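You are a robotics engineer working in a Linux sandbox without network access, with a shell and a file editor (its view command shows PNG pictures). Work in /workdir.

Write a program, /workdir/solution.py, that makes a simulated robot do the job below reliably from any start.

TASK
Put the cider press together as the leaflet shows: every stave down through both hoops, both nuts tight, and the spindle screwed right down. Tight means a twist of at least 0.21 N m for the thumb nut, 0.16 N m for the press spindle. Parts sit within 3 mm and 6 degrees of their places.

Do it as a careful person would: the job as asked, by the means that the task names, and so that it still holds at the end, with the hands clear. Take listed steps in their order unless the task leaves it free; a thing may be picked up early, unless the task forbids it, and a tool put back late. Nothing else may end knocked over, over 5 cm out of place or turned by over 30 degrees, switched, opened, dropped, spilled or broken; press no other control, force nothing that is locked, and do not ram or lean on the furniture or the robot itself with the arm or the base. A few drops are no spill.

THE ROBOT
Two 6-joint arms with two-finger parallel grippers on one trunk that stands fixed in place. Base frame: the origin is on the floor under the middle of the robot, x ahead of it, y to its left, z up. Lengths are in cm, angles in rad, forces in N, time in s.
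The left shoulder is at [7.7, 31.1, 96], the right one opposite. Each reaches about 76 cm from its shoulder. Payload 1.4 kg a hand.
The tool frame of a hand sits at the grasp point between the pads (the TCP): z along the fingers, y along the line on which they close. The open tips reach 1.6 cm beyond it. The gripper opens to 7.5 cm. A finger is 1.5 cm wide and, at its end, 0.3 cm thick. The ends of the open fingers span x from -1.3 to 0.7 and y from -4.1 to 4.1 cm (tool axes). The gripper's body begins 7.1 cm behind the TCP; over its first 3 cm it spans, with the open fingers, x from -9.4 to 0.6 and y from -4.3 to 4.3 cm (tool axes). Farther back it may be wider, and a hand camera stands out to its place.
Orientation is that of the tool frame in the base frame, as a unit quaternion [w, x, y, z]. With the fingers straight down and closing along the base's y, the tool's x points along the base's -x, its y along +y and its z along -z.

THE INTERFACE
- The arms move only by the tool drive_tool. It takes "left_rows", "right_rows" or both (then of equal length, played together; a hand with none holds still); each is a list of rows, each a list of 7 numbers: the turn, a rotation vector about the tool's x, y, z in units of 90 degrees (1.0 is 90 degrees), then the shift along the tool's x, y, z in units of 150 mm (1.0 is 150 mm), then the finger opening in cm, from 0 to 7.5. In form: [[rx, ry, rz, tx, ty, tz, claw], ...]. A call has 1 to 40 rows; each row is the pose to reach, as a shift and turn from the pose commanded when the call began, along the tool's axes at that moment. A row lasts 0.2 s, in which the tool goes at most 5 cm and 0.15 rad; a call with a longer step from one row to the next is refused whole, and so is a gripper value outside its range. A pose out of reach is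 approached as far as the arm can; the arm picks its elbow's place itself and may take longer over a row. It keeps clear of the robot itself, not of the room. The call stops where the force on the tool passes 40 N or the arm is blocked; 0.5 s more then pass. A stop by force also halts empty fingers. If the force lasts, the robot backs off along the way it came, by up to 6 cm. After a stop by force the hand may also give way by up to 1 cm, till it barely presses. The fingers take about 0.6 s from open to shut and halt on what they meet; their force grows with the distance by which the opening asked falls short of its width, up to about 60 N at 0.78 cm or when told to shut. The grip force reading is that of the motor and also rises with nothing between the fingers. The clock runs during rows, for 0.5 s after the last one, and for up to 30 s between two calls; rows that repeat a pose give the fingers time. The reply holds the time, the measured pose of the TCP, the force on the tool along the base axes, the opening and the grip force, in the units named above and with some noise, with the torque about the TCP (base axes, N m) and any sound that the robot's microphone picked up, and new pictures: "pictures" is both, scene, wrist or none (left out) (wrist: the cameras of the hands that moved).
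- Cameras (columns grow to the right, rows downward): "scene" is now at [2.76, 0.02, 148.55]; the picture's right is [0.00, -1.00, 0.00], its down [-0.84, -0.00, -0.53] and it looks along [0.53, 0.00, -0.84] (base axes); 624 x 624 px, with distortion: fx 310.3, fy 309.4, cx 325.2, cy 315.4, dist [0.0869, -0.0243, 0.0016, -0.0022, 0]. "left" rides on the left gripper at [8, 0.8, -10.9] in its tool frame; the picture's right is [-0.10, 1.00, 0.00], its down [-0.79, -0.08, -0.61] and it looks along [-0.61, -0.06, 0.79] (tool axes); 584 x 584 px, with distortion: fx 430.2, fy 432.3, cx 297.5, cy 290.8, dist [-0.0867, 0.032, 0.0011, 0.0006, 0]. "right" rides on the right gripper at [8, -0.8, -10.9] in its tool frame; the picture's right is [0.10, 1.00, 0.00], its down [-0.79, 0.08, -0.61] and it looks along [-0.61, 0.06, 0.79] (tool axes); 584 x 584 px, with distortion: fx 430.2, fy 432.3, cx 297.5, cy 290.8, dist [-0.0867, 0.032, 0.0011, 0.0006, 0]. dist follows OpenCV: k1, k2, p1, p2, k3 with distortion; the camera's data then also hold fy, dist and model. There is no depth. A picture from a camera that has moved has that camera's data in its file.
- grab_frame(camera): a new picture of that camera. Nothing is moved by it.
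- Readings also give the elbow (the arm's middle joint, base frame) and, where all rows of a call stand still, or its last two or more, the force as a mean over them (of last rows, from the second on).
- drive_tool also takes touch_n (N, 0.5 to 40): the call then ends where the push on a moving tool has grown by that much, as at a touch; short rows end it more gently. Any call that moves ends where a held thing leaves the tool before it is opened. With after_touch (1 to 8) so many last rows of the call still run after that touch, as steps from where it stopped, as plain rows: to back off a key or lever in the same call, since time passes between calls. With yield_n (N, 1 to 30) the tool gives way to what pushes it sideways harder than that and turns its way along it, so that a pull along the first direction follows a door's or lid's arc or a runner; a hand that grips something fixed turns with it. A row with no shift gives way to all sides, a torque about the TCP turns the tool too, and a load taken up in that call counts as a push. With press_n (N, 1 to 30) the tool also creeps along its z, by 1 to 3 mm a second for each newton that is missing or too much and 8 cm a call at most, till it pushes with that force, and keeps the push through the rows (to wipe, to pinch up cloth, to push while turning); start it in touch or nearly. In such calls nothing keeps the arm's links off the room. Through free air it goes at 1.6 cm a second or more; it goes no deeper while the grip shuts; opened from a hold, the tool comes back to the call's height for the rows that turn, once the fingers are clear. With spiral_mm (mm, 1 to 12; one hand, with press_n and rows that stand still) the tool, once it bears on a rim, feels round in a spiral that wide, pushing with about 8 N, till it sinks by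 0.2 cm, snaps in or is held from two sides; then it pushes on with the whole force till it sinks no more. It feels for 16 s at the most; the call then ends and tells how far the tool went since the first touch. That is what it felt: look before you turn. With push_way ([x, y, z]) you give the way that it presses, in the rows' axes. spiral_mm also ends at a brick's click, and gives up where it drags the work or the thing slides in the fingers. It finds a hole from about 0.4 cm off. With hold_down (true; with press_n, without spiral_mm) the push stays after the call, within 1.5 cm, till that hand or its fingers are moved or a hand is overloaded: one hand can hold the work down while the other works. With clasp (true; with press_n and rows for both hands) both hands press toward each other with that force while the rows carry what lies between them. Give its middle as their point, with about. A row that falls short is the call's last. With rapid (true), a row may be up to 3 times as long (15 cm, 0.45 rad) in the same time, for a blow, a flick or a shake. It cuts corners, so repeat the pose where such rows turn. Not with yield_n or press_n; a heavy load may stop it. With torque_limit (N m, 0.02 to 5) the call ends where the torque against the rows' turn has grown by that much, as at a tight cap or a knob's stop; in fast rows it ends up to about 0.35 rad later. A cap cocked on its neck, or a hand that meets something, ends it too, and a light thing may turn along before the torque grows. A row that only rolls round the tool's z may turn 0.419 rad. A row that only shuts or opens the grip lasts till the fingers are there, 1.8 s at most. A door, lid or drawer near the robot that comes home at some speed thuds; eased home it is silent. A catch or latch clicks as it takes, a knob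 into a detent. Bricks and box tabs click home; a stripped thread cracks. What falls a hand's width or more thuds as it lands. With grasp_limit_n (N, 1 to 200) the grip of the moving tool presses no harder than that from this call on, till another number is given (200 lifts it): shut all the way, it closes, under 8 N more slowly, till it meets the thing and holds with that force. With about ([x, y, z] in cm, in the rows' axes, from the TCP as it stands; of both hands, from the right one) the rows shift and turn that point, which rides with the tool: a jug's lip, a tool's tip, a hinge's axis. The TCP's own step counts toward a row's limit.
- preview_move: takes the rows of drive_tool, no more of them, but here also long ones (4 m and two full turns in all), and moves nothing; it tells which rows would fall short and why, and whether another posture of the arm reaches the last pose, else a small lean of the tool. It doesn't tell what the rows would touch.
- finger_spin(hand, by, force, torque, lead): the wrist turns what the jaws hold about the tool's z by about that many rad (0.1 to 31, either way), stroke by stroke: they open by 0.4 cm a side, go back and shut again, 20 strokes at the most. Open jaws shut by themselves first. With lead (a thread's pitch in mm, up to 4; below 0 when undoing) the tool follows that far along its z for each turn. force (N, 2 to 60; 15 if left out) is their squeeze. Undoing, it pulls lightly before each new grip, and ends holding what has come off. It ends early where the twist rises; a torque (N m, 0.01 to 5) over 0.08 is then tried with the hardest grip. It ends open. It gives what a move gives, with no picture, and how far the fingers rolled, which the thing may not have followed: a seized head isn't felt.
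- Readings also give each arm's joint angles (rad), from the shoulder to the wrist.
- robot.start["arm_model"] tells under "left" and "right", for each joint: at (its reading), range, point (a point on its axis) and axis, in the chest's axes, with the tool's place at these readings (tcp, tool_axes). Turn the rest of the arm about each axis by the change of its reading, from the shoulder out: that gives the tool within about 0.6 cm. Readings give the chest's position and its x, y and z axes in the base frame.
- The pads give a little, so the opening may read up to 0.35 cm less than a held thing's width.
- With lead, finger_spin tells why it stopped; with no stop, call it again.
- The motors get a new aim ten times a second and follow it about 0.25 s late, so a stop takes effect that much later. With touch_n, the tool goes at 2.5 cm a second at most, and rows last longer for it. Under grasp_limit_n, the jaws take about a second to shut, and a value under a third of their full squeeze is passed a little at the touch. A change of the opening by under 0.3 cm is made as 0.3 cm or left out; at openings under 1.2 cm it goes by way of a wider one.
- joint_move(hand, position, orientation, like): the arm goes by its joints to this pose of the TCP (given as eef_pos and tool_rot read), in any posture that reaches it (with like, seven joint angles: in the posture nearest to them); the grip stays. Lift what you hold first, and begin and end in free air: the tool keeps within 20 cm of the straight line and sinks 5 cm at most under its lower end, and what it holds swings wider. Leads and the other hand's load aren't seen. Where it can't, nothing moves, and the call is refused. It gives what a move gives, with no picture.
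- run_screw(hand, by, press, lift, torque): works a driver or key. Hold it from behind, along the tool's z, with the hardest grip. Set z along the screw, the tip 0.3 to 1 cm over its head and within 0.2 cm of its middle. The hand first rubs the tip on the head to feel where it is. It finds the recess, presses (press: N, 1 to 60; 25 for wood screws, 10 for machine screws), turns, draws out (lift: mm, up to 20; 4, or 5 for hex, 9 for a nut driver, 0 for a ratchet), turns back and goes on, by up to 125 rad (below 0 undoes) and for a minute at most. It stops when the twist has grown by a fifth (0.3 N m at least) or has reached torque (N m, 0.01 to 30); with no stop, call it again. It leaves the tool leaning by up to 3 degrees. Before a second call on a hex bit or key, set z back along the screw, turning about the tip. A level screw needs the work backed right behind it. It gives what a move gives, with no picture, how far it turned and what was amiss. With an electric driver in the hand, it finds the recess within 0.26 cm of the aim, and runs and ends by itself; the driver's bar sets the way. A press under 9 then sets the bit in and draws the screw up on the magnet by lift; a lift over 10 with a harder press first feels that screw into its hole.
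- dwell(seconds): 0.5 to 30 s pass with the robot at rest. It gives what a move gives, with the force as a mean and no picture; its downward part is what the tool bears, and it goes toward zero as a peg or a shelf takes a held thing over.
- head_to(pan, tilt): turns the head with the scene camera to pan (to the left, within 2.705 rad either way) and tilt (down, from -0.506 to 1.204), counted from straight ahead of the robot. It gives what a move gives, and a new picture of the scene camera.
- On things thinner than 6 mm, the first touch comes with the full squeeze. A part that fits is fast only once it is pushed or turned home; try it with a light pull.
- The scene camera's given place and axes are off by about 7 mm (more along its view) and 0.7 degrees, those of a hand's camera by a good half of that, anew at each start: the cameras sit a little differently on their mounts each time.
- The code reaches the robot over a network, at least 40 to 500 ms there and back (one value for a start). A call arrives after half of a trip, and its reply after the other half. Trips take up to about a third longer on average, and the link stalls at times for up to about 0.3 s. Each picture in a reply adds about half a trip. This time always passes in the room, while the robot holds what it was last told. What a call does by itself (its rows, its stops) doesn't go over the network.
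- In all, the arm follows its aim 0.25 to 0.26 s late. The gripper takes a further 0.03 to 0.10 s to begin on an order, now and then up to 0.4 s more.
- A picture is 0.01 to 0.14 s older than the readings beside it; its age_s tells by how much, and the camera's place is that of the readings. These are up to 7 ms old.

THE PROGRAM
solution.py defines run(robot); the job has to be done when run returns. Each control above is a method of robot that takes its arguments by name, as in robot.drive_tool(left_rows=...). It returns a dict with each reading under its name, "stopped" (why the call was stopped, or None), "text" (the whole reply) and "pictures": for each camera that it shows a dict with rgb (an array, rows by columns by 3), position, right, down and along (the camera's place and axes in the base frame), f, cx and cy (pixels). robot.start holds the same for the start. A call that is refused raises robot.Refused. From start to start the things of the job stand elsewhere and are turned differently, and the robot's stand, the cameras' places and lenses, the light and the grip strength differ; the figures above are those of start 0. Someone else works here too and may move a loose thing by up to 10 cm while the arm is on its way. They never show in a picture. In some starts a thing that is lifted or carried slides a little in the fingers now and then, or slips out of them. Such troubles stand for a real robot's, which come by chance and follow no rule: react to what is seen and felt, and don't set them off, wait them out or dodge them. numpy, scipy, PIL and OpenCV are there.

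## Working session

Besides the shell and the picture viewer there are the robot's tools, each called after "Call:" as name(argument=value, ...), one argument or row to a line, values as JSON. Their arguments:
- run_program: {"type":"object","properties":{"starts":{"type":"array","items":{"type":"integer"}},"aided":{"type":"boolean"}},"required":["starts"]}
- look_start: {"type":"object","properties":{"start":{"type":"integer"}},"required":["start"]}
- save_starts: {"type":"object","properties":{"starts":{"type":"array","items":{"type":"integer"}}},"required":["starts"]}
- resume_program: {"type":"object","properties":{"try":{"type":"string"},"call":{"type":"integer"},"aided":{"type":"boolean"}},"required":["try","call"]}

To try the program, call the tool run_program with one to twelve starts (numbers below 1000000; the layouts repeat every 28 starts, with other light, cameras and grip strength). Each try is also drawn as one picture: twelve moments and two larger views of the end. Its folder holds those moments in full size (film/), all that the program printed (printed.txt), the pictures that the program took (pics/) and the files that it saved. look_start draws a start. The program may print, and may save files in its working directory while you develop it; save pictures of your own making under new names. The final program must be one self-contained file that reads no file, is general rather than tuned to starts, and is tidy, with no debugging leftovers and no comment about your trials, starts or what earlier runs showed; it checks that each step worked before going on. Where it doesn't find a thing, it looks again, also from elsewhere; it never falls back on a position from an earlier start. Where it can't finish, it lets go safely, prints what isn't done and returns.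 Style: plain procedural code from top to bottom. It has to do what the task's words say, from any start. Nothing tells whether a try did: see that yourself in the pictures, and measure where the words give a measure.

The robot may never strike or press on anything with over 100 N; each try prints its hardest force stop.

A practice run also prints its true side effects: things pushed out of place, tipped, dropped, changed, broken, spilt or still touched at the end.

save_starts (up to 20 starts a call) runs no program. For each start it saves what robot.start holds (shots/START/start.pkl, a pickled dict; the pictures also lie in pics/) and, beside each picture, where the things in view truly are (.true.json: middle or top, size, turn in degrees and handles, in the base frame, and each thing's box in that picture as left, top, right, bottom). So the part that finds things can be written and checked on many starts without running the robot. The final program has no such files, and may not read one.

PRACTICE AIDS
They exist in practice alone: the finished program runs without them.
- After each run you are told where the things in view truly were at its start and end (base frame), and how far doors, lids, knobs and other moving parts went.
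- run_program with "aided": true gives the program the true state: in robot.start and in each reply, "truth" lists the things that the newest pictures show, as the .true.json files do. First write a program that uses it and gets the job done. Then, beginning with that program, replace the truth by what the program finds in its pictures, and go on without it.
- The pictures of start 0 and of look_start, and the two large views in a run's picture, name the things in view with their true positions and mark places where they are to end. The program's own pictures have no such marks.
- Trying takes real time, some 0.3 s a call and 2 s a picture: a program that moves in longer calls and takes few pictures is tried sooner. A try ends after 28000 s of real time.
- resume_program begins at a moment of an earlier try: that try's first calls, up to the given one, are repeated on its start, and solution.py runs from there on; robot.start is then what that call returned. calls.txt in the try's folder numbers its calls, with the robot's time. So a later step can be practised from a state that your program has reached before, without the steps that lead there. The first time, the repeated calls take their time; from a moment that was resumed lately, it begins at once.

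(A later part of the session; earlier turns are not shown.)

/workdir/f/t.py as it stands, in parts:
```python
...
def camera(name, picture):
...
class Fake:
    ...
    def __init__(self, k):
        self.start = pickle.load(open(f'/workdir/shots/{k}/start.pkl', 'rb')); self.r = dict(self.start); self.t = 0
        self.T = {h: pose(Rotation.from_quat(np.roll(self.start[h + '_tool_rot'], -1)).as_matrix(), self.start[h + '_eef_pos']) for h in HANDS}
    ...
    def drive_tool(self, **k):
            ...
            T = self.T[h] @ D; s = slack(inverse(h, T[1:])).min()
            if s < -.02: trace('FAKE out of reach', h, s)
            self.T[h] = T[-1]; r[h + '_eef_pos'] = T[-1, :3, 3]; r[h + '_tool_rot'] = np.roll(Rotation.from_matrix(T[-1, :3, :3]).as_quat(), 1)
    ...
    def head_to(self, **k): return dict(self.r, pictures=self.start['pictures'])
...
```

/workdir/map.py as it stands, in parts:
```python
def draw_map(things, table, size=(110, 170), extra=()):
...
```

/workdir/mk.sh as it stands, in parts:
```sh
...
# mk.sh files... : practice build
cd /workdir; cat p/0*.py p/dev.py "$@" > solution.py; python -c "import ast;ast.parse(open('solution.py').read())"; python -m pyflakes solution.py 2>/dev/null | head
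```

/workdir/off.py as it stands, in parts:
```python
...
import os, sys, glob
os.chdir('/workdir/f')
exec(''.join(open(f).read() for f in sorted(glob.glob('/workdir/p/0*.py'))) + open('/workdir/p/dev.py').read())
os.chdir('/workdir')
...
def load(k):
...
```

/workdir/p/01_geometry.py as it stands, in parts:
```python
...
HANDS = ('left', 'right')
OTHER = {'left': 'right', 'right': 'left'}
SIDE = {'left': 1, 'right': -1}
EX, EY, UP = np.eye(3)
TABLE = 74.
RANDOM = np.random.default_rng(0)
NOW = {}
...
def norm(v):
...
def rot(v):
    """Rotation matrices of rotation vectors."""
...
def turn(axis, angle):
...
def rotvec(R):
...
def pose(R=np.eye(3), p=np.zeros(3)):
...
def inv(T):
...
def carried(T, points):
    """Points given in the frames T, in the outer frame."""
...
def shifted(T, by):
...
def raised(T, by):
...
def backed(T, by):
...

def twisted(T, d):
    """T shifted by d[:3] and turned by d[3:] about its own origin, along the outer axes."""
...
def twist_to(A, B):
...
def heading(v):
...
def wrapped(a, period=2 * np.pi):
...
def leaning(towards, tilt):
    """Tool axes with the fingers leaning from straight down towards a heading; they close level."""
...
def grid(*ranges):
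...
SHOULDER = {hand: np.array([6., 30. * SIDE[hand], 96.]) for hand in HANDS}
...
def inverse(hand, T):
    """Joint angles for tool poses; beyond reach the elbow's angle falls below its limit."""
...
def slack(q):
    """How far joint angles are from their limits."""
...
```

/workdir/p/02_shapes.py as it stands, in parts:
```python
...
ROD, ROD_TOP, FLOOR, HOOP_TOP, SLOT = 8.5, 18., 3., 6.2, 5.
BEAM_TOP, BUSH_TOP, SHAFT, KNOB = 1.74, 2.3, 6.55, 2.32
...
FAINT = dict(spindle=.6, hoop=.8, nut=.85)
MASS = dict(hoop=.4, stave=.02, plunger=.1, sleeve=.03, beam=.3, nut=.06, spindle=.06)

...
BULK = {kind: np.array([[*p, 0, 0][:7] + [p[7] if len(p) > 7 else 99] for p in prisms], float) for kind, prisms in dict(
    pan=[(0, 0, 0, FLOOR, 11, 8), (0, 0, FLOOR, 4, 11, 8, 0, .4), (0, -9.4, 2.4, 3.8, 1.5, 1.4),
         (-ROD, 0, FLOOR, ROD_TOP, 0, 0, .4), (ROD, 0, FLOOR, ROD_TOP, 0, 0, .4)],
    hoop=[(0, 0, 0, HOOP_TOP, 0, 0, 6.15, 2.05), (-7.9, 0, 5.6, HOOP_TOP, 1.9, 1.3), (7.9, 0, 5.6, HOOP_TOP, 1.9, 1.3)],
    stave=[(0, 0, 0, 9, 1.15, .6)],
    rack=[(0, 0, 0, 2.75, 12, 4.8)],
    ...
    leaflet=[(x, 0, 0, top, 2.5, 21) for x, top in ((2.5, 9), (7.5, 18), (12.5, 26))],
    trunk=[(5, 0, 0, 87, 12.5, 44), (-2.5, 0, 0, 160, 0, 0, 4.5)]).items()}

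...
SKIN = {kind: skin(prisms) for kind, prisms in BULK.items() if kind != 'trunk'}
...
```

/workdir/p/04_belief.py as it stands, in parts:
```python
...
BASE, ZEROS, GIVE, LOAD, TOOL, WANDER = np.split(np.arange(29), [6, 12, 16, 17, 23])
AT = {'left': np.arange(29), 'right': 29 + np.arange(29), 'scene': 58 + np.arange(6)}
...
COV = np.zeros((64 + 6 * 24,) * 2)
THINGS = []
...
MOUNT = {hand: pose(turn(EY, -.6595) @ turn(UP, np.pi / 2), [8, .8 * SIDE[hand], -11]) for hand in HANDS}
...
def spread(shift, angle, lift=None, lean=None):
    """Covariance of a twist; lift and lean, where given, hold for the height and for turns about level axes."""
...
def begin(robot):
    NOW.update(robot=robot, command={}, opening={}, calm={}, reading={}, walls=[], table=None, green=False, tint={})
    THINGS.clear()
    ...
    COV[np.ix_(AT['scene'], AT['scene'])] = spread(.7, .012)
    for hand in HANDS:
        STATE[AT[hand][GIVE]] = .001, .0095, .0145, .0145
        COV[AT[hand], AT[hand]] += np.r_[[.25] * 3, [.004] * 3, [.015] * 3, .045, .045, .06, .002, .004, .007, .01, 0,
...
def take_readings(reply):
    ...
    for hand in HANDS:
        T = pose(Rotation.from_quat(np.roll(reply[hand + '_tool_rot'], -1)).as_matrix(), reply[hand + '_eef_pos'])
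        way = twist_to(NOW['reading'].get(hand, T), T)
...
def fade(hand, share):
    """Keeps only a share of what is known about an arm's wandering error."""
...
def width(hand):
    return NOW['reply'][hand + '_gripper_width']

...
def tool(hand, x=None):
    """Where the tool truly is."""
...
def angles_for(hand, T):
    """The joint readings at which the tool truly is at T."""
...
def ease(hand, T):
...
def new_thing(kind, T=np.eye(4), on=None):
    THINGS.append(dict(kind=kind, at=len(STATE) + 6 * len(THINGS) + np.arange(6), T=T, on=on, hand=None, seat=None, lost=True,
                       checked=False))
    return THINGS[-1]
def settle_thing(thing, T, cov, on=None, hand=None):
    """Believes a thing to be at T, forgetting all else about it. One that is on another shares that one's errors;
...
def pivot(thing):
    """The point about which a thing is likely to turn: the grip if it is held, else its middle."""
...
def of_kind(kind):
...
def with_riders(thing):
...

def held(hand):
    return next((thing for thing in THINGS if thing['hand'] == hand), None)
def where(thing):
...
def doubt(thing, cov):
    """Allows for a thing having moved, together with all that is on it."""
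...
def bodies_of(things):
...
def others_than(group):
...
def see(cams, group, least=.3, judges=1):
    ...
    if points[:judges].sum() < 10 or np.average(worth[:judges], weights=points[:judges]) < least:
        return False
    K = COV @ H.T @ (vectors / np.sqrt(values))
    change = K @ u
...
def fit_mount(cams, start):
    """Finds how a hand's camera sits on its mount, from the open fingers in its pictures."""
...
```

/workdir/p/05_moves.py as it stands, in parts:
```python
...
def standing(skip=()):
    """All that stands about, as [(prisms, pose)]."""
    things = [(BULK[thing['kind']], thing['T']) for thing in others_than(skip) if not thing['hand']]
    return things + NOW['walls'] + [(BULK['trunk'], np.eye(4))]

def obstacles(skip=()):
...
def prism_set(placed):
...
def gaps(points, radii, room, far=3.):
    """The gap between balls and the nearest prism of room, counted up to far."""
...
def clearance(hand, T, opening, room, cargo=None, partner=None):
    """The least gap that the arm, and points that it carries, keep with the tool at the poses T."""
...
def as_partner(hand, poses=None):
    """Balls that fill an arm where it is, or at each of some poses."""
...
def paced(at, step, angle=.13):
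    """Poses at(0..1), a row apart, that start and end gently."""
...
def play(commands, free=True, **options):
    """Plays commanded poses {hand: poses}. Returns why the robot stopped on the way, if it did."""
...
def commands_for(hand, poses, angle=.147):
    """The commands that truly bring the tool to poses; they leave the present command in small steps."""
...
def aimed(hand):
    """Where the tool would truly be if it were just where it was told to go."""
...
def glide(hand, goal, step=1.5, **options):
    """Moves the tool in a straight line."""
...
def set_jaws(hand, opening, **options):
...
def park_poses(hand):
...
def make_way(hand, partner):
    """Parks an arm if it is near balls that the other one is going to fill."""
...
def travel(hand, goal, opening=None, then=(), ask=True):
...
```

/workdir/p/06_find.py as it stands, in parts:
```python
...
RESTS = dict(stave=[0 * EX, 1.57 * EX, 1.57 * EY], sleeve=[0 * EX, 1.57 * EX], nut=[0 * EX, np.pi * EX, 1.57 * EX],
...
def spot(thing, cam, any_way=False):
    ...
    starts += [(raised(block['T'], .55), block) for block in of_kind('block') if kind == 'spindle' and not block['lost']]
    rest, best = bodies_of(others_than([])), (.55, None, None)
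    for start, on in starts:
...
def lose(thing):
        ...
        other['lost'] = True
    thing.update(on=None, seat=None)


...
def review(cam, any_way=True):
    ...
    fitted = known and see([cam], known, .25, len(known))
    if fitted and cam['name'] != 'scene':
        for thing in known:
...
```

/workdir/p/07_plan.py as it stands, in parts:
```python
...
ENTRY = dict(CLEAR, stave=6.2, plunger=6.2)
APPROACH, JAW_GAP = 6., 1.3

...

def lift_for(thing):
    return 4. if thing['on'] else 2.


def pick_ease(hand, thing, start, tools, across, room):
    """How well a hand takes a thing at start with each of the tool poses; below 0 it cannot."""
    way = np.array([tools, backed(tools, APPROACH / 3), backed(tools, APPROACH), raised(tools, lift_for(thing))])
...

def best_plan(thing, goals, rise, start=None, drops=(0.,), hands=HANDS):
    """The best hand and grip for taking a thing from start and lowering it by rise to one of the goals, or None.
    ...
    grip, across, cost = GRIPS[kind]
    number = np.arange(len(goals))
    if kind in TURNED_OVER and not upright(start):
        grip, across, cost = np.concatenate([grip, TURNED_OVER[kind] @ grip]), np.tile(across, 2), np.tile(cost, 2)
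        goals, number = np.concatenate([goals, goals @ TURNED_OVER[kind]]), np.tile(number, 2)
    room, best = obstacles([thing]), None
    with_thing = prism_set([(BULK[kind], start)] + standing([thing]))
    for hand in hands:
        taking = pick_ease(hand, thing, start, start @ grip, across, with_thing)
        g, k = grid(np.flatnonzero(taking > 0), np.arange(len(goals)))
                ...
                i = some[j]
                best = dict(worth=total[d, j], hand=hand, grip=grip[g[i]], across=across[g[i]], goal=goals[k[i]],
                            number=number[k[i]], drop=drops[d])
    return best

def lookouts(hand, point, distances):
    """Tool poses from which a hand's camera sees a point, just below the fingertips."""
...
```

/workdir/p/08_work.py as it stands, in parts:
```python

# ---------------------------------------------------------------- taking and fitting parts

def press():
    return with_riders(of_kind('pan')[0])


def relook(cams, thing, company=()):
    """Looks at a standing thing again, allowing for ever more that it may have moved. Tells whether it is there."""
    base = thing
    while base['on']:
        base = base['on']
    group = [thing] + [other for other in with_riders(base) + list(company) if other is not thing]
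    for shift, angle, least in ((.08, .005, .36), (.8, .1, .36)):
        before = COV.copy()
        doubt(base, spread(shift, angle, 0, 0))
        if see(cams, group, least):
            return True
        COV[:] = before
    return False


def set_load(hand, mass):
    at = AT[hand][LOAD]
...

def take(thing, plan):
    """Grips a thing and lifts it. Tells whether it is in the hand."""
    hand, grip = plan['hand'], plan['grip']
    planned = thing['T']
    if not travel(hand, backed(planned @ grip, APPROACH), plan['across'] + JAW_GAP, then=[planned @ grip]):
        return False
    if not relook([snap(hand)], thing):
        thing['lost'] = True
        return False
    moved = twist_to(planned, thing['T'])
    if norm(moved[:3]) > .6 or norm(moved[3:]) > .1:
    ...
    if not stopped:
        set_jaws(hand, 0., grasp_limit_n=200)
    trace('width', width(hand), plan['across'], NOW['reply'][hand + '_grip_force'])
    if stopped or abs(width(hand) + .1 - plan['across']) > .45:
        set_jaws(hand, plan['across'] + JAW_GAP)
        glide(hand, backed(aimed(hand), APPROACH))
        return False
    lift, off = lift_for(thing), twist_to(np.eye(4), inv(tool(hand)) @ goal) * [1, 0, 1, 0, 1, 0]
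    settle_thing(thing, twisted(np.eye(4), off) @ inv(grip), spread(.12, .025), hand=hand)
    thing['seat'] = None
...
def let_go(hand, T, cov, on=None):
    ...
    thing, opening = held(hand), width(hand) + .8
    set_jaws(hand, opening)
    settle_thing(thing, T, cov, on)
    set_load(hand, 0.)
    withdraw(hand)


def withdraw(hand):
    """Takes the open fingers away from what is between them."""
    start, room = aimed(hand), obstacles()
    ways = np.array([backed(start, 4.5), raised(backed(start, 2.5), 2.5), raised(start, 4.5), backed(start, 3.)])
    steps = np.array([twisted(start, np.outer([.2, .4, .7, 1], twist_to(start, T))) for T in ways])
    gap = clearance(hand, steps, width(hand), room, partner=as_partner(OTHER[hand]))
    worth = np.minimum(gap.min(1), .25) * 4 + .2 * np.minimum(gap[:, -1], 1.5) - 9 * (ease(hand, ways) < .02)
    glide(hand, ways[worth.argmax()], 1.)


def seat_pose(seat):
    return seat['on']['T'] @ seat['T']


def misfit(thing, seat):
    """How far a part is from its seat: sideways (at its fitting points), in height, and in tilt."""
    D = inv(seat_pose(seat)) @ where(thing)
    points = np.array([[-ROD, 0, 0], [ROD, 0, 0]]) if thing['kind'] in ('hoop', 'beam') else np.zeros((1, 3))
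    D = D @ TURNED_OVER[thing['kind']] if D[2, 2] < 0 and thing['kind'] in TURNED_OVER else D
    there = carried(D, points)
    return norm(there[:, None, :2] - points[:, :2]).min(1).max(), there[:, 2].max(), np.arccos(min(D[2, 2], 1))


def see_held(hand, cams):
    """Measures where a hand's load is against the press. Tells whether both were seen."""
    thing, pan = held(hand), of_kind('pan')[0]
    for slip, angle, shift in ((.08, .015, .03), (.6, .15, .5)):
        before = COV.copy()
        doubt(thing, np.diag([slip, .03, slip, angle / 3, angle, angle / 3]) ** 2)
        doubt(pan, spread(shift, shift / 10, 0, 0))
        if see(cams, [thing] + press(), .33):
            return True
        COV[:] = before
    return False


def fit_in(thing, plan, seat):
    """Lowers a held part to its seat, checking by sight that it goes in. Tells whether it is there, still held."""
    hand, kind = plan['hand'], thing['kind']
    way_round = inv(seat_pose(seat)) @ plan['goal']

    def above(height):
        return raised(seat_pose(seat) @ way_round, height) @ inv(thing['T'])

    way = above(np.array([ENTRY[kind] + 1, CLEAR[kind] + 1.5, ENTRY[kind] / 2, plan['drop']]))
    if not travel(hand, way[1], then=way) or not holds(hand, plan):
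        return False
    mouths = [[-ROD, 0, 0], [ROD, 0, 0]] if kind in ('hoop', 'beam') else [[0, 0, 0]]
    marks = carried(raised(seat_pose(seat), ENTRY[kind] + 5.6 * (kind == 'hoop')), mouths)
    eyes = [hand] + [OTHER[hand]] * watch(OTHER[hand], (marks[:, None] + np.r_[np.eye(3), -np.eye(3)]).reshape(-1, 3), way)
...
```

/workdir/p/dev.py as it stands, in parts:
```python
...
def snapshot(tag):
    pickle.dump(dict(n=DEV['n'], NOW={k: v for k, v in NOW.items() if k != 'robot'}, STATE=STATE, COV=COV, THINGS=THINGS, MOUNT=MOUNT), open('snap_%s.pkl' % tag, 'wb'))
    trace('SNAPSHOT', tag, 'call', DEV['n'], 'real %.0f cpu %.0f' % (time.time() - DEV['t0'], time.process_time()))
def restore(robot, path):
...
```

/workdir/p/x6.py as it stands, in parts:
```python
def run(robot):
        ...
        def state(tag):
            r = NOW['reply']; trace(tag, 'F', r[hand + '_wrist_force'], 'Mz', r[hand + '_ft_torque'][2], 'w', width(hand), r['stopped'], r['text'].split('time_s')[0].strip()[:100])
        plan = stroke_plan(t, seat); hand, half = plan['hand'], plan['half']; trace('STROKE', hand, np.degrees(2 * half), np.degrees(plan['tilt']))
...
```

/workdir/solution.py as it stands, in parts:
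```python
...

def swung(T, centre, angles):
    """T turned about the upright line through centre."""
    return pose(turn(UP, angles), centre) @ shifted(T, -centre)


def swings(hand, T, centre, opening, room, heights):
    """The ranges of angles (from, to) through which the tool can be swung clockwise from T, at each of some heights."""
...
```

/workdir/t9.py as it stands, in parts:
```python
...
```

View /workdir/v/a.png

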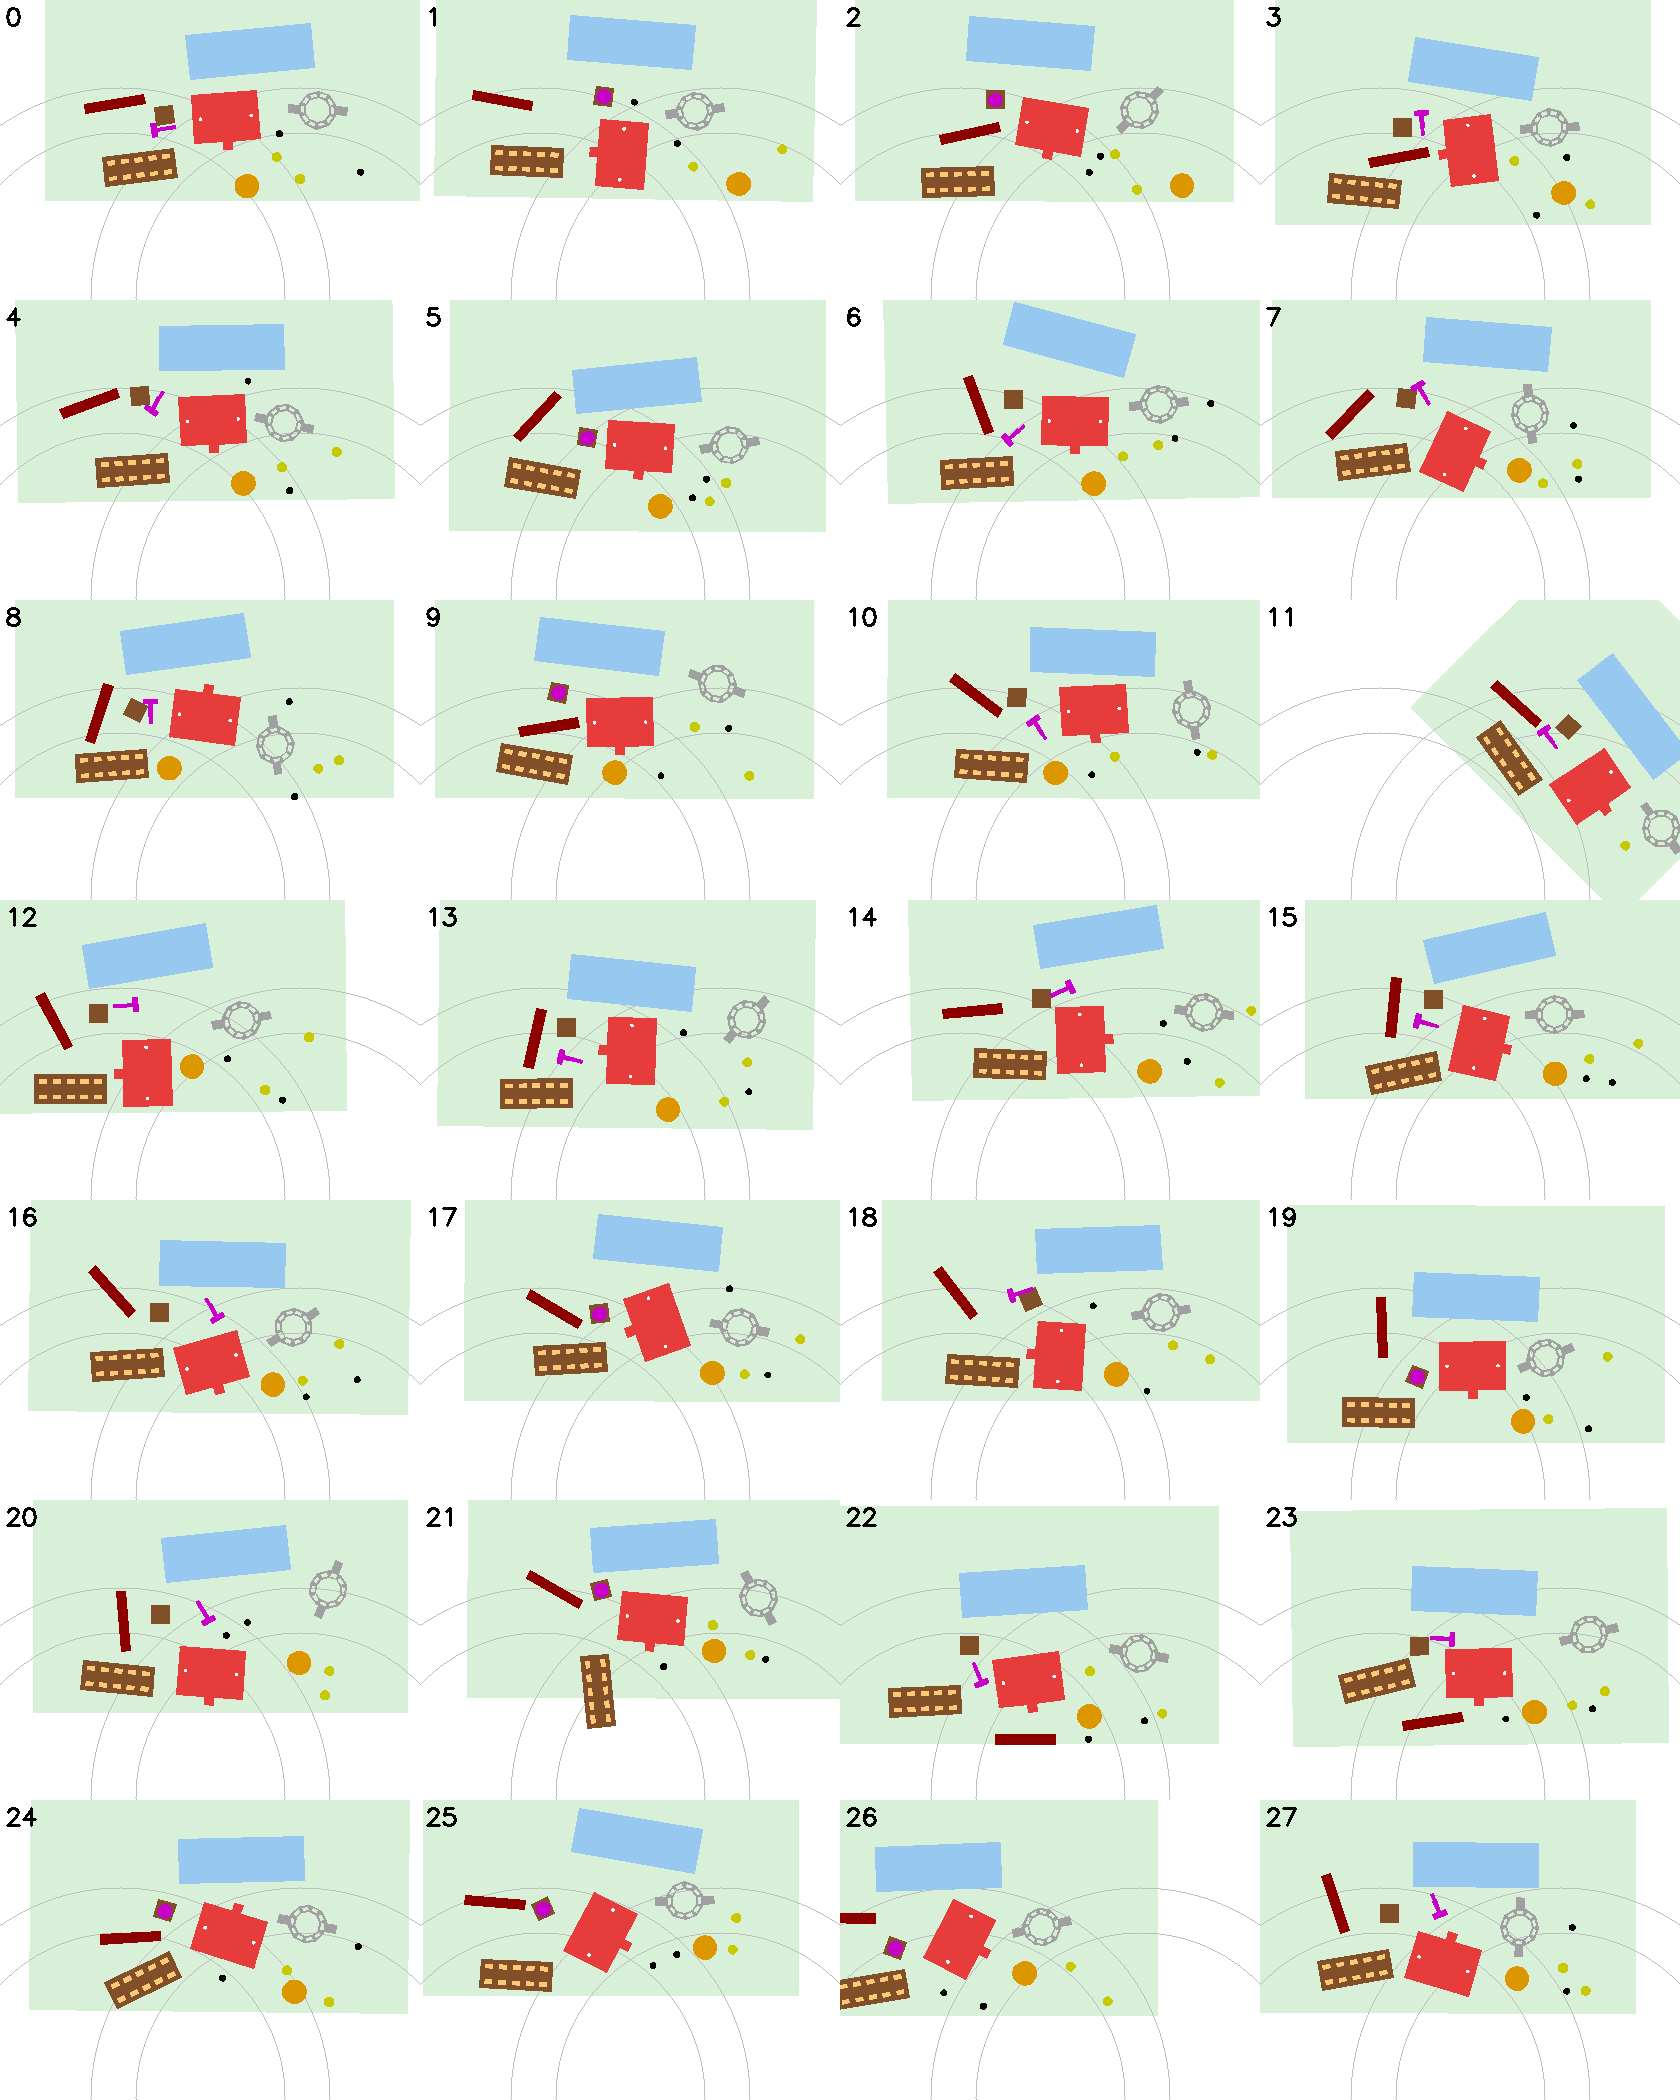

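```bash
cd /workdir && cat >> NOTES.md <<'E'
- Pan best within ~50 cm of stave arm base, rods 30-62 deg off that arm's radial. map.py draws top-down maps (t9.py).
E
python - <<'E'
s = open('p/01_geometry.py').read()
s = s.replace('''def twisted(T, d):''', '''def swung(T, centre, angles):
    """T turned about the upright line through centre."""
    return pose(turn(UP, angles), centre) @ shifted(T, -centre)


def twisted(T, d):''')
open('p/01_geometry.py', 'w').write(s)

s = open('p/02_shapes.py').read()
s = s.replace("    trunk=[(5, 0, 0, 87,", "    press=[(0, 0, 0, 4, 11, 8), (0, 0, 4, 12, 0, 0, 6.2), (0, 0, 4, 18.4, 10, 1.6)],\n    trunk=[(5, 0, 0, 87,")
s = s.replace("MASS = dict(hoop=.4, stave=.02, plunger=.1, sleeve=.03, beam=.3, nut=.06, spindle=.06)", "MASS = dict(hoop=.4, stave=.02, plunger=.1, sleeve=.03, beam=.3, nut=.06, spindle=.06)")
open('p/02_shapes.py', 'w').write(s)

s = open('p/04_belief.py').read()
s = s.replace("walls=[], table=None", "walls=[], ghosts=[], table=None")
s = s.replace("""T=T, on=on, hand=None, seat=None, lost=True,
                       checked=False))""", """T=T, on=on, hand=None, seat=None,
                       lost=True, was=None, checked=False))""")
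s = s.replace('''def held(hand):''', '''def base_of(thing):
    return base_of(thing['on']) if thing['on'] else thing


def press():
    return with_riders(of_kind('pan')[0])


def held(hand):''')
open('p/04_belief.py', 'w').write(s)

s = open('p/05_moves.py').read()
s = s.replace('''    """All that stands about, as [(prisms, pose)]."""''', '''    """All that stands about, as [(prisms, pose)]. Ghosts are what a plan has to leave room for."""''')
s = s.replace("return things + NOW['walls'] + [", "return things + NOW['walls'] + NOW['ghosts'] + [")
s += '''

def park():
    """Takes both hands up and aside."""
    for hand in HANDS:
        any(travel(hand, T, None if held(hand) else 7.5, ask=False) for T in park_poses(hand))
'''
open('p/05_moves.py', 'w').write(s)

s = open('p/06_find.py').read()
s = s.replace('''    rest, best = bodies_of(others_than([])), (.55, None, None)''', '''    starts += [thing['was']] if thing['was'] else []
    rest, best = bodies_of(others_than([])), (.55, None, None)''')
s = s.replace("    thing.update(on=None, seat=None)\n", "    thing.update(was=(thing['T'], thing['on']), on=None, seat=None)\n")
s = s[:s.index("    if fitted and cam['name'] != 'scene':")] + '''    for thing in known if fitted and cam['name'] != 'scene' else []:
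        if not thing['lost'] and framed(cam, thing['kind'], thing['T']) and norm(thing['T'][:3, 3] - cam['T'][:3, 3]) < 60:
            thing['checked'] |= thing['points'] >= 20 and thing['worth'] > .3
            if thing['points'] >= 30 and thing['worth'] < .2 and not thing['seat'] and thing['kind'] not in ('stave', 'leaflet'):
                trace('refuted', thing['kind'], thing['worth'], thing['points'])
                lose(thing)
    for thing in lost_things():
        if spot(thing, cam, any_way):
            thing['checked'] = cam['name'] != 'scene'
'''
open('p/06_find.py', 'w').write(s)

s = open('p/07_plan.py').read()
a, b = s.index('def lookouts('), len(s)
looks = s[a:]
s = s[:a].rstrip() + '\n'
s = s.replace('''def lift_for(thing):
    return 4. if thing['on'] else 2.
''', '''def lift_for(thing):
    """How far a part has to be lifted to come free."""
    if thing['on'] and base_of(thing)['kind'] == 'pan':
        return CLEAR[thing['kind']] + 1
    return 4. if thing['on'] else 2.
''')
s = s.replace("""APPROACH, JAW_GAP = 6., 1.3""", """# The heights above its seat at which a part may be let go.
DROPS = dict({kind: (0.,) for kind in CLEAR}, stave=(0., .6, 1.2, 1.8), nut=(.72,), spindle=(1.4,))
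APPROACH, JAW_GAP = 6., 1.3""")
s = s.replace("def best_plan(thing, goals, rise, start=None, drops=(0.,), hands=HANDS):", "def best_plan(thing, goals, rise, start=None, drops=(0.,)):")
s = s.replace("    for hand in hands:\n        taking", "    for hand in HANDS:\n        taking")
s = s.replace("    number = np.arange(len(goals))\n", "").replace("        goals, number = np.concatenate([goals, goals @ TURNED_OVER[kind]]), np.tile(number, 2)\n", "        goals = np.concatenate([goals, goals @ TURNED_OVER[kind]])\n")
s = s.replace("""goal=goals[k[i]],
                            number=number[k[i]], drop=drops[d])""", "goal=goals[k[i]], drop=drops[d])")
s += '''

def seat_pose(seat):
    return seat['on']['T'] @ seat['T']


def seat_plan(thing, seat, start=None):
    kind = thing['kind']
    return best_plan(thing, alike(kind, seat_pose(seat)), CLEAR[kind], start, DROPS[kind])


def free_places(thing, way, count):
    """Poses in which a part can rest on the table in one way, well within reach and clear of all else."""
    T, half = NOW['table']
    spots = carried(T, RANDOM.uniform(-1, 1, (3000, 3)) * np.r_[half, 0])
    reach = np.sort(norm(spots[:, None, :2] - [SHOULDER[hand][:2] for hand in HANDS]))
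    spots = spots[(reach[:, 0] > 28) & (reach[:, 0] < 60)]
    poses = resting(thing['kind'], way, spots, RANDOM.uniform(0, 2 * np.pi, len(spots)))
    points = carried(poses, SKIN[thing['kind']])
    room = np.minimum(gaps(points, 0., obstacles([thing]), 7.), inland(points) + 1).min(1)
    return poses[room > 3][np.argsort(-(room + RANDOM.uniform(0, 4, len(room)))[room > 3])[:count]]


def relay_plan(thing, seats):
    """The best move of a part to a place on the table from where it can go on to one of the seats, or None."""
    kind, best = thing['kind'], None
    for way in RESTS[kind]:
        for T in free_places(thing, way, 60):
            onward = next(filter(None, (seat_plan(thing, seat, T) for seat in seats[:2])), None)
            if onward and (not best or onward['worth'] > best['worth']):
                plan = best_plan(thing, alike(kind, T), 2.5)
                if plan and (not best or plan['worth'] > best['worth']):
                    best = dict(plan, worth=min(plan['worth'], onward['worth']))
            if best and best['worth'] > .55:
                break
        if best:
            return best
    return None
'''
open('p/07_plan.py', 'w').write(s)

open('p/07b_look.py', 'w').write('''

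# ---------------------------------------------------------------- looking round

''' + looks + '''

def around(point, size):
    return point + np.r_[np.eye(3), -np.eye(3)] * size


def scan(towards):
    """Turns the head, and returns its picture."""
    reply = NOW['robot'].head_to(pan=float(np.clip(towards, -2, 2)), tilt=.95)
    take_readings(reply)
    return camera('scene', reply['pictures']['scene'])


def glance(point, size, distances, any_way=True):
    cam = look_at(around(point, [size, size, 0]), distances)
    if cam:
        review(cam, any_way)


def search(any_way=True):
    """Looks for what is lost: where it was, then with the head, then with the hands all over the table."""
    T, half = NOW['table']
    for distances in ([30, 38], [24, 34, 46]):
        for thing in lost_things():
            if thing['was'] and thing['lost']:
                glance(pivot(thing), 8, distances, any_way)
    if lost_things():
        park()
    for aside in (0, -.6, .6):
        if lost_things():
            review(scan(heading(T[:3, 3]) + aside), any_way)
    spots = carried(T, np.transpose(grid([-.75, -.25, .25], np.linspace(-1.1, 1.1, 8), [0])) * np.r_[half, 0])
    for point in sorted(spots, key=lambda p: min(norm(p - SHOULDER[hand]) for hand in HANDS)):
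        if lost_things():
            glance(point, 8, [34, 42, 50], any_way)
    if any(thing['kind'] in MASS or thing['kind'] in ('pan', 'rack') for thing in lost_things()):
        raise RuntimeError('I cannot find the ' + ', '.join(thing['kind'] for thing in lost_things()))


def survey():
    """Finds the table and everything on it, and learns on the way how the arms and cameras are off."""
    for kind in ('leaflet', 'pan', 'rack'):
        new_thing(kind)
    for x, y in zip(*grid(np.arange(-2, 3) * 4.6, [-2.6, 2.6])):
        new_thing('stave', pose(p=[x, y, .6]), of_kind('rack')[0])
    for kind in ('hoop', 'beam', 'plunger', 'block', 'spindle', 'sleeve', 'sleeve', 'nut', 'nut'):
        new_thing(kind)
    park()
    for towards in (.7, -.7):
        map_table(scan(towards))
    if NOW['table'] is None:
        raise RuntimeError('I cannot find the table')
    cam = scan(heading(NOW['table'][0][:3, 3]))
    map_table(cam)
    review(cam, False)
    for hand in HANDS:
        start, cams = MOUNT[hand], []
        for towards in heading(NOW['table'][0][:3, 3] - SHOULDER[hand]) + SIDE[hand] * np.array([.35, -.15, .85, 1.35]):
            T = pose(leaning(towards, .4), SHOULDER[hand] + turn(UP, towards)[:, 0] * 30 + UP * 10)
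            if travel(hand, T, 7.5):
                cams.append(snap(hand))
                fit_mount(cams, start)
                map_table(cams[-1])
                review(cams[-1], False)
    for _ in range(2):
        search(False)
        for thing in others_than([]):
            if not thing['checked'] and not thing['on'] and thing['kind'] != 'leaflet':
                glance(pivot(thing), 4, [28, 36, 44], False)
    search(False)
''')

s = open('p/08_work.py').read()
s = s[s.index('def set_load('):]
s = '''

# ---------------------------------------------------------------- taking and fitting parts

def relook(cams, thing):
    """Looks at a standing thing again, allowing for ever more that it has moved. If it is not there, it counts as lost."""
    base = base_of(thing)
    group = [thing] + [other for other in with_riders(base) if other is not thing]
    for shift, angle in ((.08, .005), (.8, .1)):
        before = COV.copy()
        doubt(base, spread(shift, angle, 0, 0))
        if see(cams, group, .34):
            return True
        COV[:] = before
    lose(thing if base['worth'] > .3 else base)
    return False


''' + s
s = s.replace('''def take(thing, plan):
    """Grips a thing and lifts it. Tells whether it is in the hand."""
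''', '''def grasp(thing, plan):
    """Grips a thing where it stands, and tells whether that worked."""
''')
s = s.replace('''        thing['lost'] = True
        return False
''', '''        return False
''')
s = s.replace('''        glide(hand, backed(aimed(hand), APPROACH))
        return False
    lift, off = lift_for(thing), twist_to(np.eye(4), inv(tool(hand)) @ goal) * [1, 0, 1, 0, 1, 0]
''', '''        withdraw(hand)
        doubt(thing, spread(.3, .05, 0, 0) * (not thing['on']))
        return False
    return True


def take(thing, plan):
    """Grips a part and lifts it. Tells whether it is in the hand."""
    if not grasp(thing, plan):
        return False
    hand, grip = plan['hand'], plan['grip']
    lift, off = lift_for(thing), twist_to(np.eye(4), inv(tool(hand)) @ thing['T'] @ grip) * [1, 0, 1, 0, 1, 0]
''')
s = s.replace('''    worth = np.minimum(gap.min(1), .25) * 4 + .2 * np.minimum(gap[:, -1], 1.5) - 9 * (ease(hand, ways) < .02)
''', '''    worth = np.minimum(gap.min(1), .25) * 4 + .2 * np.minimum(gap[:, -1], 1.5) + 200 * np.minimum(ease(hand, steps).min(1) - .02, 0)
''')
s = s.replace('''def seat_pose(seat):
    return seat['on']['T'] @ seat['T']


''', '')
s = s[:s.index('def see_held(')] + '''def see_held(hand, eyes, company):
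    """Measures where a hand's load is against some standing things. Tells whether it was seen."""
    thing, cams = held(hand), [snap(eye) for eye in eyes]
    for slip, angle, shift in ((.08, .015, .03), (.6, .15, .5), (1.2, .4, .1)):
        before = COV.copy()
        doubt(thing, np.diag([slip, .03, slip, angle / 3, angle, angle / 3]) ** 2)
        doubt(of_kind('pan')[0], spread(shift, shift / 10, 0, 0))
        if see(cams, [thing] + company, .33):
            return True
        COV[:] = before
    return False


def feasible(hand, poses):
    """Tells whether a hand can take poses and open a little there."""
    return ease(hand, poses).min(0) > 0 and clearance(hand, poses, width(hand) + .6, obstacles()).min(0) > -.05


def fit_in(thing, plan, seat):
    """Lowers a held part to its seat, checking by sight that it goes in. Tells whether it is there, still held."""
    hand, kind, pan = plan['hand'], thing['kind'], of_kind('pan')[0]
    way_round, entry = inv(seat_pose(seat)) @ plan['goal'], ENTRY[kind]

    def above(height):
        return raised(seat_pose(seat) @ way_round, height) @ inv(thing['T'])

    def sighted():
        return holds(hand, plan) and see_held(hand, eyes, press()) and (pan['worth'] > .3 or pan['points'] < 30)

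    heights = np.array([entry + 1, CLEAR[kind] + 1.5, entry / 2, plan['drop']])
    way = above(heights)
    if not travel(hand, way[1], then=way) or not holds(hand, plan):
        return False
    mouths = [[-ROD, 0, 0], [ROD, 0, 0]] if kind in ('hoop', 'beam') else [[0, 0, 0]]
    marks = carried(raised(seat_pose(seat), entry + 5.6 * (kind == 'hoop')), mouths)
    eyes = [hand] + [OTHER[hand]] * watch(OTHER[hand], np.vstack([around(mark, 1) for mark in marks]), way)
    if not sighted():
        return False
    for _ in range(5):
        if not feasible(hand, above(heights)):
            trace('not feasible', kind)
            return False
        glide(hand, above(entry + .7), 1.)
        if not sighted():
            return False
        trace('over', kind, misfit(thing, seat))
        for _ in range(3):
            glide(hand, above(entry + .35), .2)
            trace('near', kind, misfit(thing, seat))
            if misfit(thing, seat)[0] < .13:
                break
            glide(hand, above(entry + 1.), .4)
        depth = min(entry - plan['drop'], 1.)
        stopped = glide(hand, above(entry - min(depth + .15, 1.)), .15)
        trace('felt', kind, misfit(thing, seat), NOW['reply'][hand + '_wrist_force'])
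        COV[AT[hand][WANDER], AT[hand][WANDER]] += np.repeat([.2, .006], 3) ** 2
        seen = sighted()
        trace('in', kind, misfit(thing, seat), seen)
        if seen and not stopped and misfit(thing, seat)[1] < entry - .55 * depth:
            stopped = glide(hand, above(plan['drop'] + .1), .5)
            trace('down', kind, misfit(thing, seat), NOW['reply'][hand + '_wrist_force'])
            if not stopped:
                return holds(hand, plan)
        if not held(hand):
            return False
        glide(hand, raised(aimed(hand), entry + 1 - misfit(thing, seat)[1]), .5)
        fade(hand, 0.)
    return False


def set_down(thing, plan):
    """Puts a held part on the table at a plan's goal, and tells whether it has left the hand."""
    hand, goal = plan['hand'], plan['goal']
    if travel(hand, raised(goal, 2.5) @ inv(thing['T']), then=[goal @ inv(thing['T'])]) and holds(hand, plan):
        see_held(hand, [hand], others_than([thing]))
        if feasible(hand, raised(goal, np.array([0, 2.])) @ inv(thing['T'])):
            glide(hand, goal @ inv(thing['T']), .5)
            let_go(hand, goal, spread(.25, .04, 0, 0))
            relook([snap(hand)], thing)
    return not held(hand)


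def put_aside(thing, plan):
    """Empties a hand on to a free place on the table."""
    hand = plan['hand']
    for way in RESTS[thing['kind']]:
        goals = np.array([alike(thing['kind'], T) for T in free_places(thing, way, 150)]).reshape(-1, 4, 4)
        tools = raised(goals @ inv(thing['T']), np.array([[0], [2.5]]))
        good = np.flatnonzero(ease(hand, tools).min(0, initial=9) > .1)[:300]
        good = good[clearance(hand, tools[0, good], width(hand) + 1, obstacles()) > .3]
        for i in good[np.argsort(norm(tools[0, good, :3, 3] - tool(hand)[:3, 3]))[:3]]:
            if set_down(thing, dict(plan, goal=goals[i])):
                return
    raise RuntimeError('there is no place to put the ' + thing['kind'] + ' down')


def relay(thing, plan):
    """Moves a part to another place on the table."""
    trace('RELAY', thing['kind'], plan['hand'], plan['worth'], thing['T'][:3, 3], plan['goal'][:3, 3])
    if take(thing, plan) and not set_down(thing, plan):
        put_aside(thing, plan)


def seated(thing, seat):
    """Tells whether a part is in its seat, or on the start of its thread."""
    aside, high, tilt = misfit(thing, seat)
    return aside < .35 and high < DROPS[thing['kind']][0] + .35 and tilt < .1


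def seat_part(thing, plan, seat):
    """Takes a part to its seat; it counts as seated only once it has been seen there, let go."""
    hand, kind = plan['hand'], thing['kind']
    trace('PLAN', kind, hand, plan['worth'], plan['across'], plan['drop'], np.degrees(np.arccos(-(plan['goal'] @ plan['grip'])[2, 2])))
    if not take(thing, plan):
        return
    way_round = inv(seat_pose(seat)) @ plan['goal']
    if fit_in(thing, plan, seat):
        let_go(hand, raised(seat_pose(seat) @ way_round, DROPS[kind][0]), spread(.08, .01, .15 + (plan['drop'] - DROPS[kind][0]) / 2), seat['on'])
        if relook([snap(eye) for eye in HANDS], thing) and seated(thing, seat):
            thing['seat'] = seat
        trace('SEATED', kind, thing['seat'] is seat, misfit(thing, seat))
    elif held(hand):
        put_aside(thing, plan)


def fill(kind, seats):
    """Puts a part of a kind into each of the seats, in their order where that can be done."""
    for _ in range(2 * len(seats) + 8):
        search()
        free = [seat for seat in seats if not any(thing['seat'] is seat for thing in THINGS)]
        if not free:
            return
        for thing in of_kind(kind):
            if not thing['seat'] and (seat := next((seat for seat in free if seated(thing, seat)), None)):
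                settle_thing(thing, thing['T'], spread(.08, .01), seat['on'])
                thing['seat'], free = seat, [other for other in free if other is not seat]
        loose = [thing for thing in of_kind(kind) if not thing['seat']]
        loose.sort(key=lambda thing: (base_of(thing)['kind'] == 'rack', min(norm(thing['T'][:3, 3] - SHOULDER[hand]) for hand in HANDS)))
        loose = [thing for thing in loose if base_of(thing)['kind'] == 'pan'] or loose[:4]
        for seat in free:
            plans = [(plan, thing) for thing in loose if (plan := seat_plan(thing, seat))]
            if plans:
                plan, thing = max(plans, key=lambda item: item[0]['worth'])
                seat_part(thing, plan, seat)
                break
        else:
            plan, thing = next(((plan, thing) for thing in loose if (plan := relay_plan(thing, free))), (None, None))
            if plan:
                relay(thing, plan)
            elif free:
                raise RuntimeError('I cannot reach to put in the ' + kind)
    raise RuntimeError('the ' + kind + ' does not go in')
'''
open('p/08_work.py', 'w').write(s)
E
cat > p/09_screw.py <<'E'


# ---------------------------------------------------------------- screwing

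# The pitch, the height and width of the wheel, the grip for tightening, and the twist to be read then, friction allowed for.
THREAD = dict(nut=dict(pitch=.125, wheel=1.08, across=3., grip=200, twist=.4),
              spindle=dict(pitch=.3, wheel=SHAFT + .6, across=2 * KNOB, grip=25, twist=.35))
LIGHT_GRIP = 16


def stroke_plan(thing):
    """The hand and lean with the longest stroke round a threaded part: the tool's axes at its middle, and half its angle."""
    thread, room, plans = THREAD[thing['kind']], obstacles([thing]), []
    centre, angles = seat_pose(thing['seat'])[:3, 3] + thread['wheel'] * UP, np.radians(np.arange(-180, 181, 5))
    for hand in HANDS:
        for tilt in np.radians(np.arange(10, 61, 10)):
            R = leaning(heading(centre - SHOULDER[hand]) + angles, tilt)
            poses = raised(backed(pose(R, centre), 1.), np.array([[0], [misfit(thing, thing['seat'])[1] + .4]]))
            good = ease(hand, poses).min(0) > .06
            good[good] = clearance(hand, poses[:, good], thread['across'] + 1.6, room).min(0, initial=9) > .2
            good[1:] &= np.abs(np.diff(angles_for(hand, poses[0]), axis=0)).max(1) < .2
            for i, j in np.flatnonzero(np.diff(np.r_[0, good, 0])).reshape(-1, 2) - [0, 1]:
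                if j > i + 3 and ease(hand, backed(poses[1, (i + j) // 2], 4.)) > .03:
                    half = min(angles[(j - i) // 2] - angles[0], 1.75)
                    plans.append(dict(hand=hand, R=R[(i + j) // 2], half=half, worth=half - .2 * tilt))
    if not plans:
        raise RuntimeError('I cannot reach to turn the ' + thing['kind'])
    return max(plans, key=lambda plan: plan['worth'])


def gauge(hand, thing):
    """Measures how far a threaded part still is above its seat."""
    cam, pan = snap(hand), of_kind('pan')[0]
    for lift in (.12, .5):
        before = COV.copy()
        doubt(thing, spread(.01, .002, lift))
        doubt(pan, spread(lift / 2, lift / 20, 0, 0))
        if see([cam], [thing] + [other for other in press() if other is not thing], .33):
            break
        COV[:] = before
    return misfit(thing, thing['seat'])[1]


def screw(thing, tighten):
    """Runs a threaded part down to its seat, stroke by stroke, and if asked goes on till the twist shows it to be tight."""
    kind, plan = thing['kind'], stroke_plan(thing)
    thread, hand, half = THREAD[kind], plan['hand'], plan['half']
    wide, descent = thread['across'] + 1.6, thread['pitch'] * half / np.pi
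    trace('STROKES', kind, hand, np.degrees(2 * half))

    def poses(angles, heights):
        centre = seat_pose(thing['seat'])[:3, 3] + thread['wheel'] * UP
        return raised(backed(pose(turn(UP, angles) @ plan['R'], centre), 1.), heights)

    def swing(opening, angles, heights, pace, **options):
        way = paced(lambda s: poses(np.interp(s, [0, 1], angles), np.interp(s, [0, 1], heights)), 5, pace)
        NOW['opening'][hand] = opening
        return play({hand: np.concatenate([NOW['command'][hand][None], commands_for(hand, way, .4)])}, opening > 0, rapid=True, **options)

    def twist():
        return NOW['reply'][hand + '_ft_torque'][2]

    high, at, tight = misfit(thing, thing['seat'])[1], 0., 0
    if not travel(hand, backed(poses(0., high + .2), 4.), wide, then=poses(np.linspace(-half, half, 7), high)):
        return False
    high = gauge(hand, thing)
    glide(hand, poses(0., high + .2), 1.)
    stiff, done = False, False
    for stroke in range(int(2 * high / descent) + 12):
        swing(wide, [at, half], [high + .2] * 2, .3)
        at = half
        if stroke % 3 == 0 or high < .12 + descent or stiff:
            high = gauge(hand, thing)
            trace('gauge', kind, high)
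        down = high < .12 or stiff and high < .3
        done = down and (tight >= 2 or not tighten)
        if done:
            break
        if down:
            while at > .18 - half and tight < 2:
                swing(0., [at, at - .18], [high] * 2, .08, grasp_limit_n=thread['grip'])
                at, tight = at - .18, tight + (twist() > thread['twist'])
                trace('twist', kind, twist(), width(hand))
        else:
            push = .25 * (high > DROPS[kind][0] - .08)
            stopped = swing(0., [at, -half], [high - push, high - push - descent], .2, grasp_limit_n=LIGHT_GRIP)
            trace('turn', kind, twist(), width(hand), NOW['reply'][hand + '_wrist_force'])
            at, stiff = -half, twist() > .17
            if stopped or width(hand) < thread['across'] - .6:
                at = heading((tool(hand)[:3, :3] @ plan['R'].T)[:, 0])
                break
            thing['T'], high = raised(thing['T'], -descent), high - descent
    swing(wide, [at, 0.], [high + .2] * 2, .3)
    withdraw(hand)
    return done


def screw_home(thing, tighten):
    if not any(screw(thing, tighten) for _ in range(3)):
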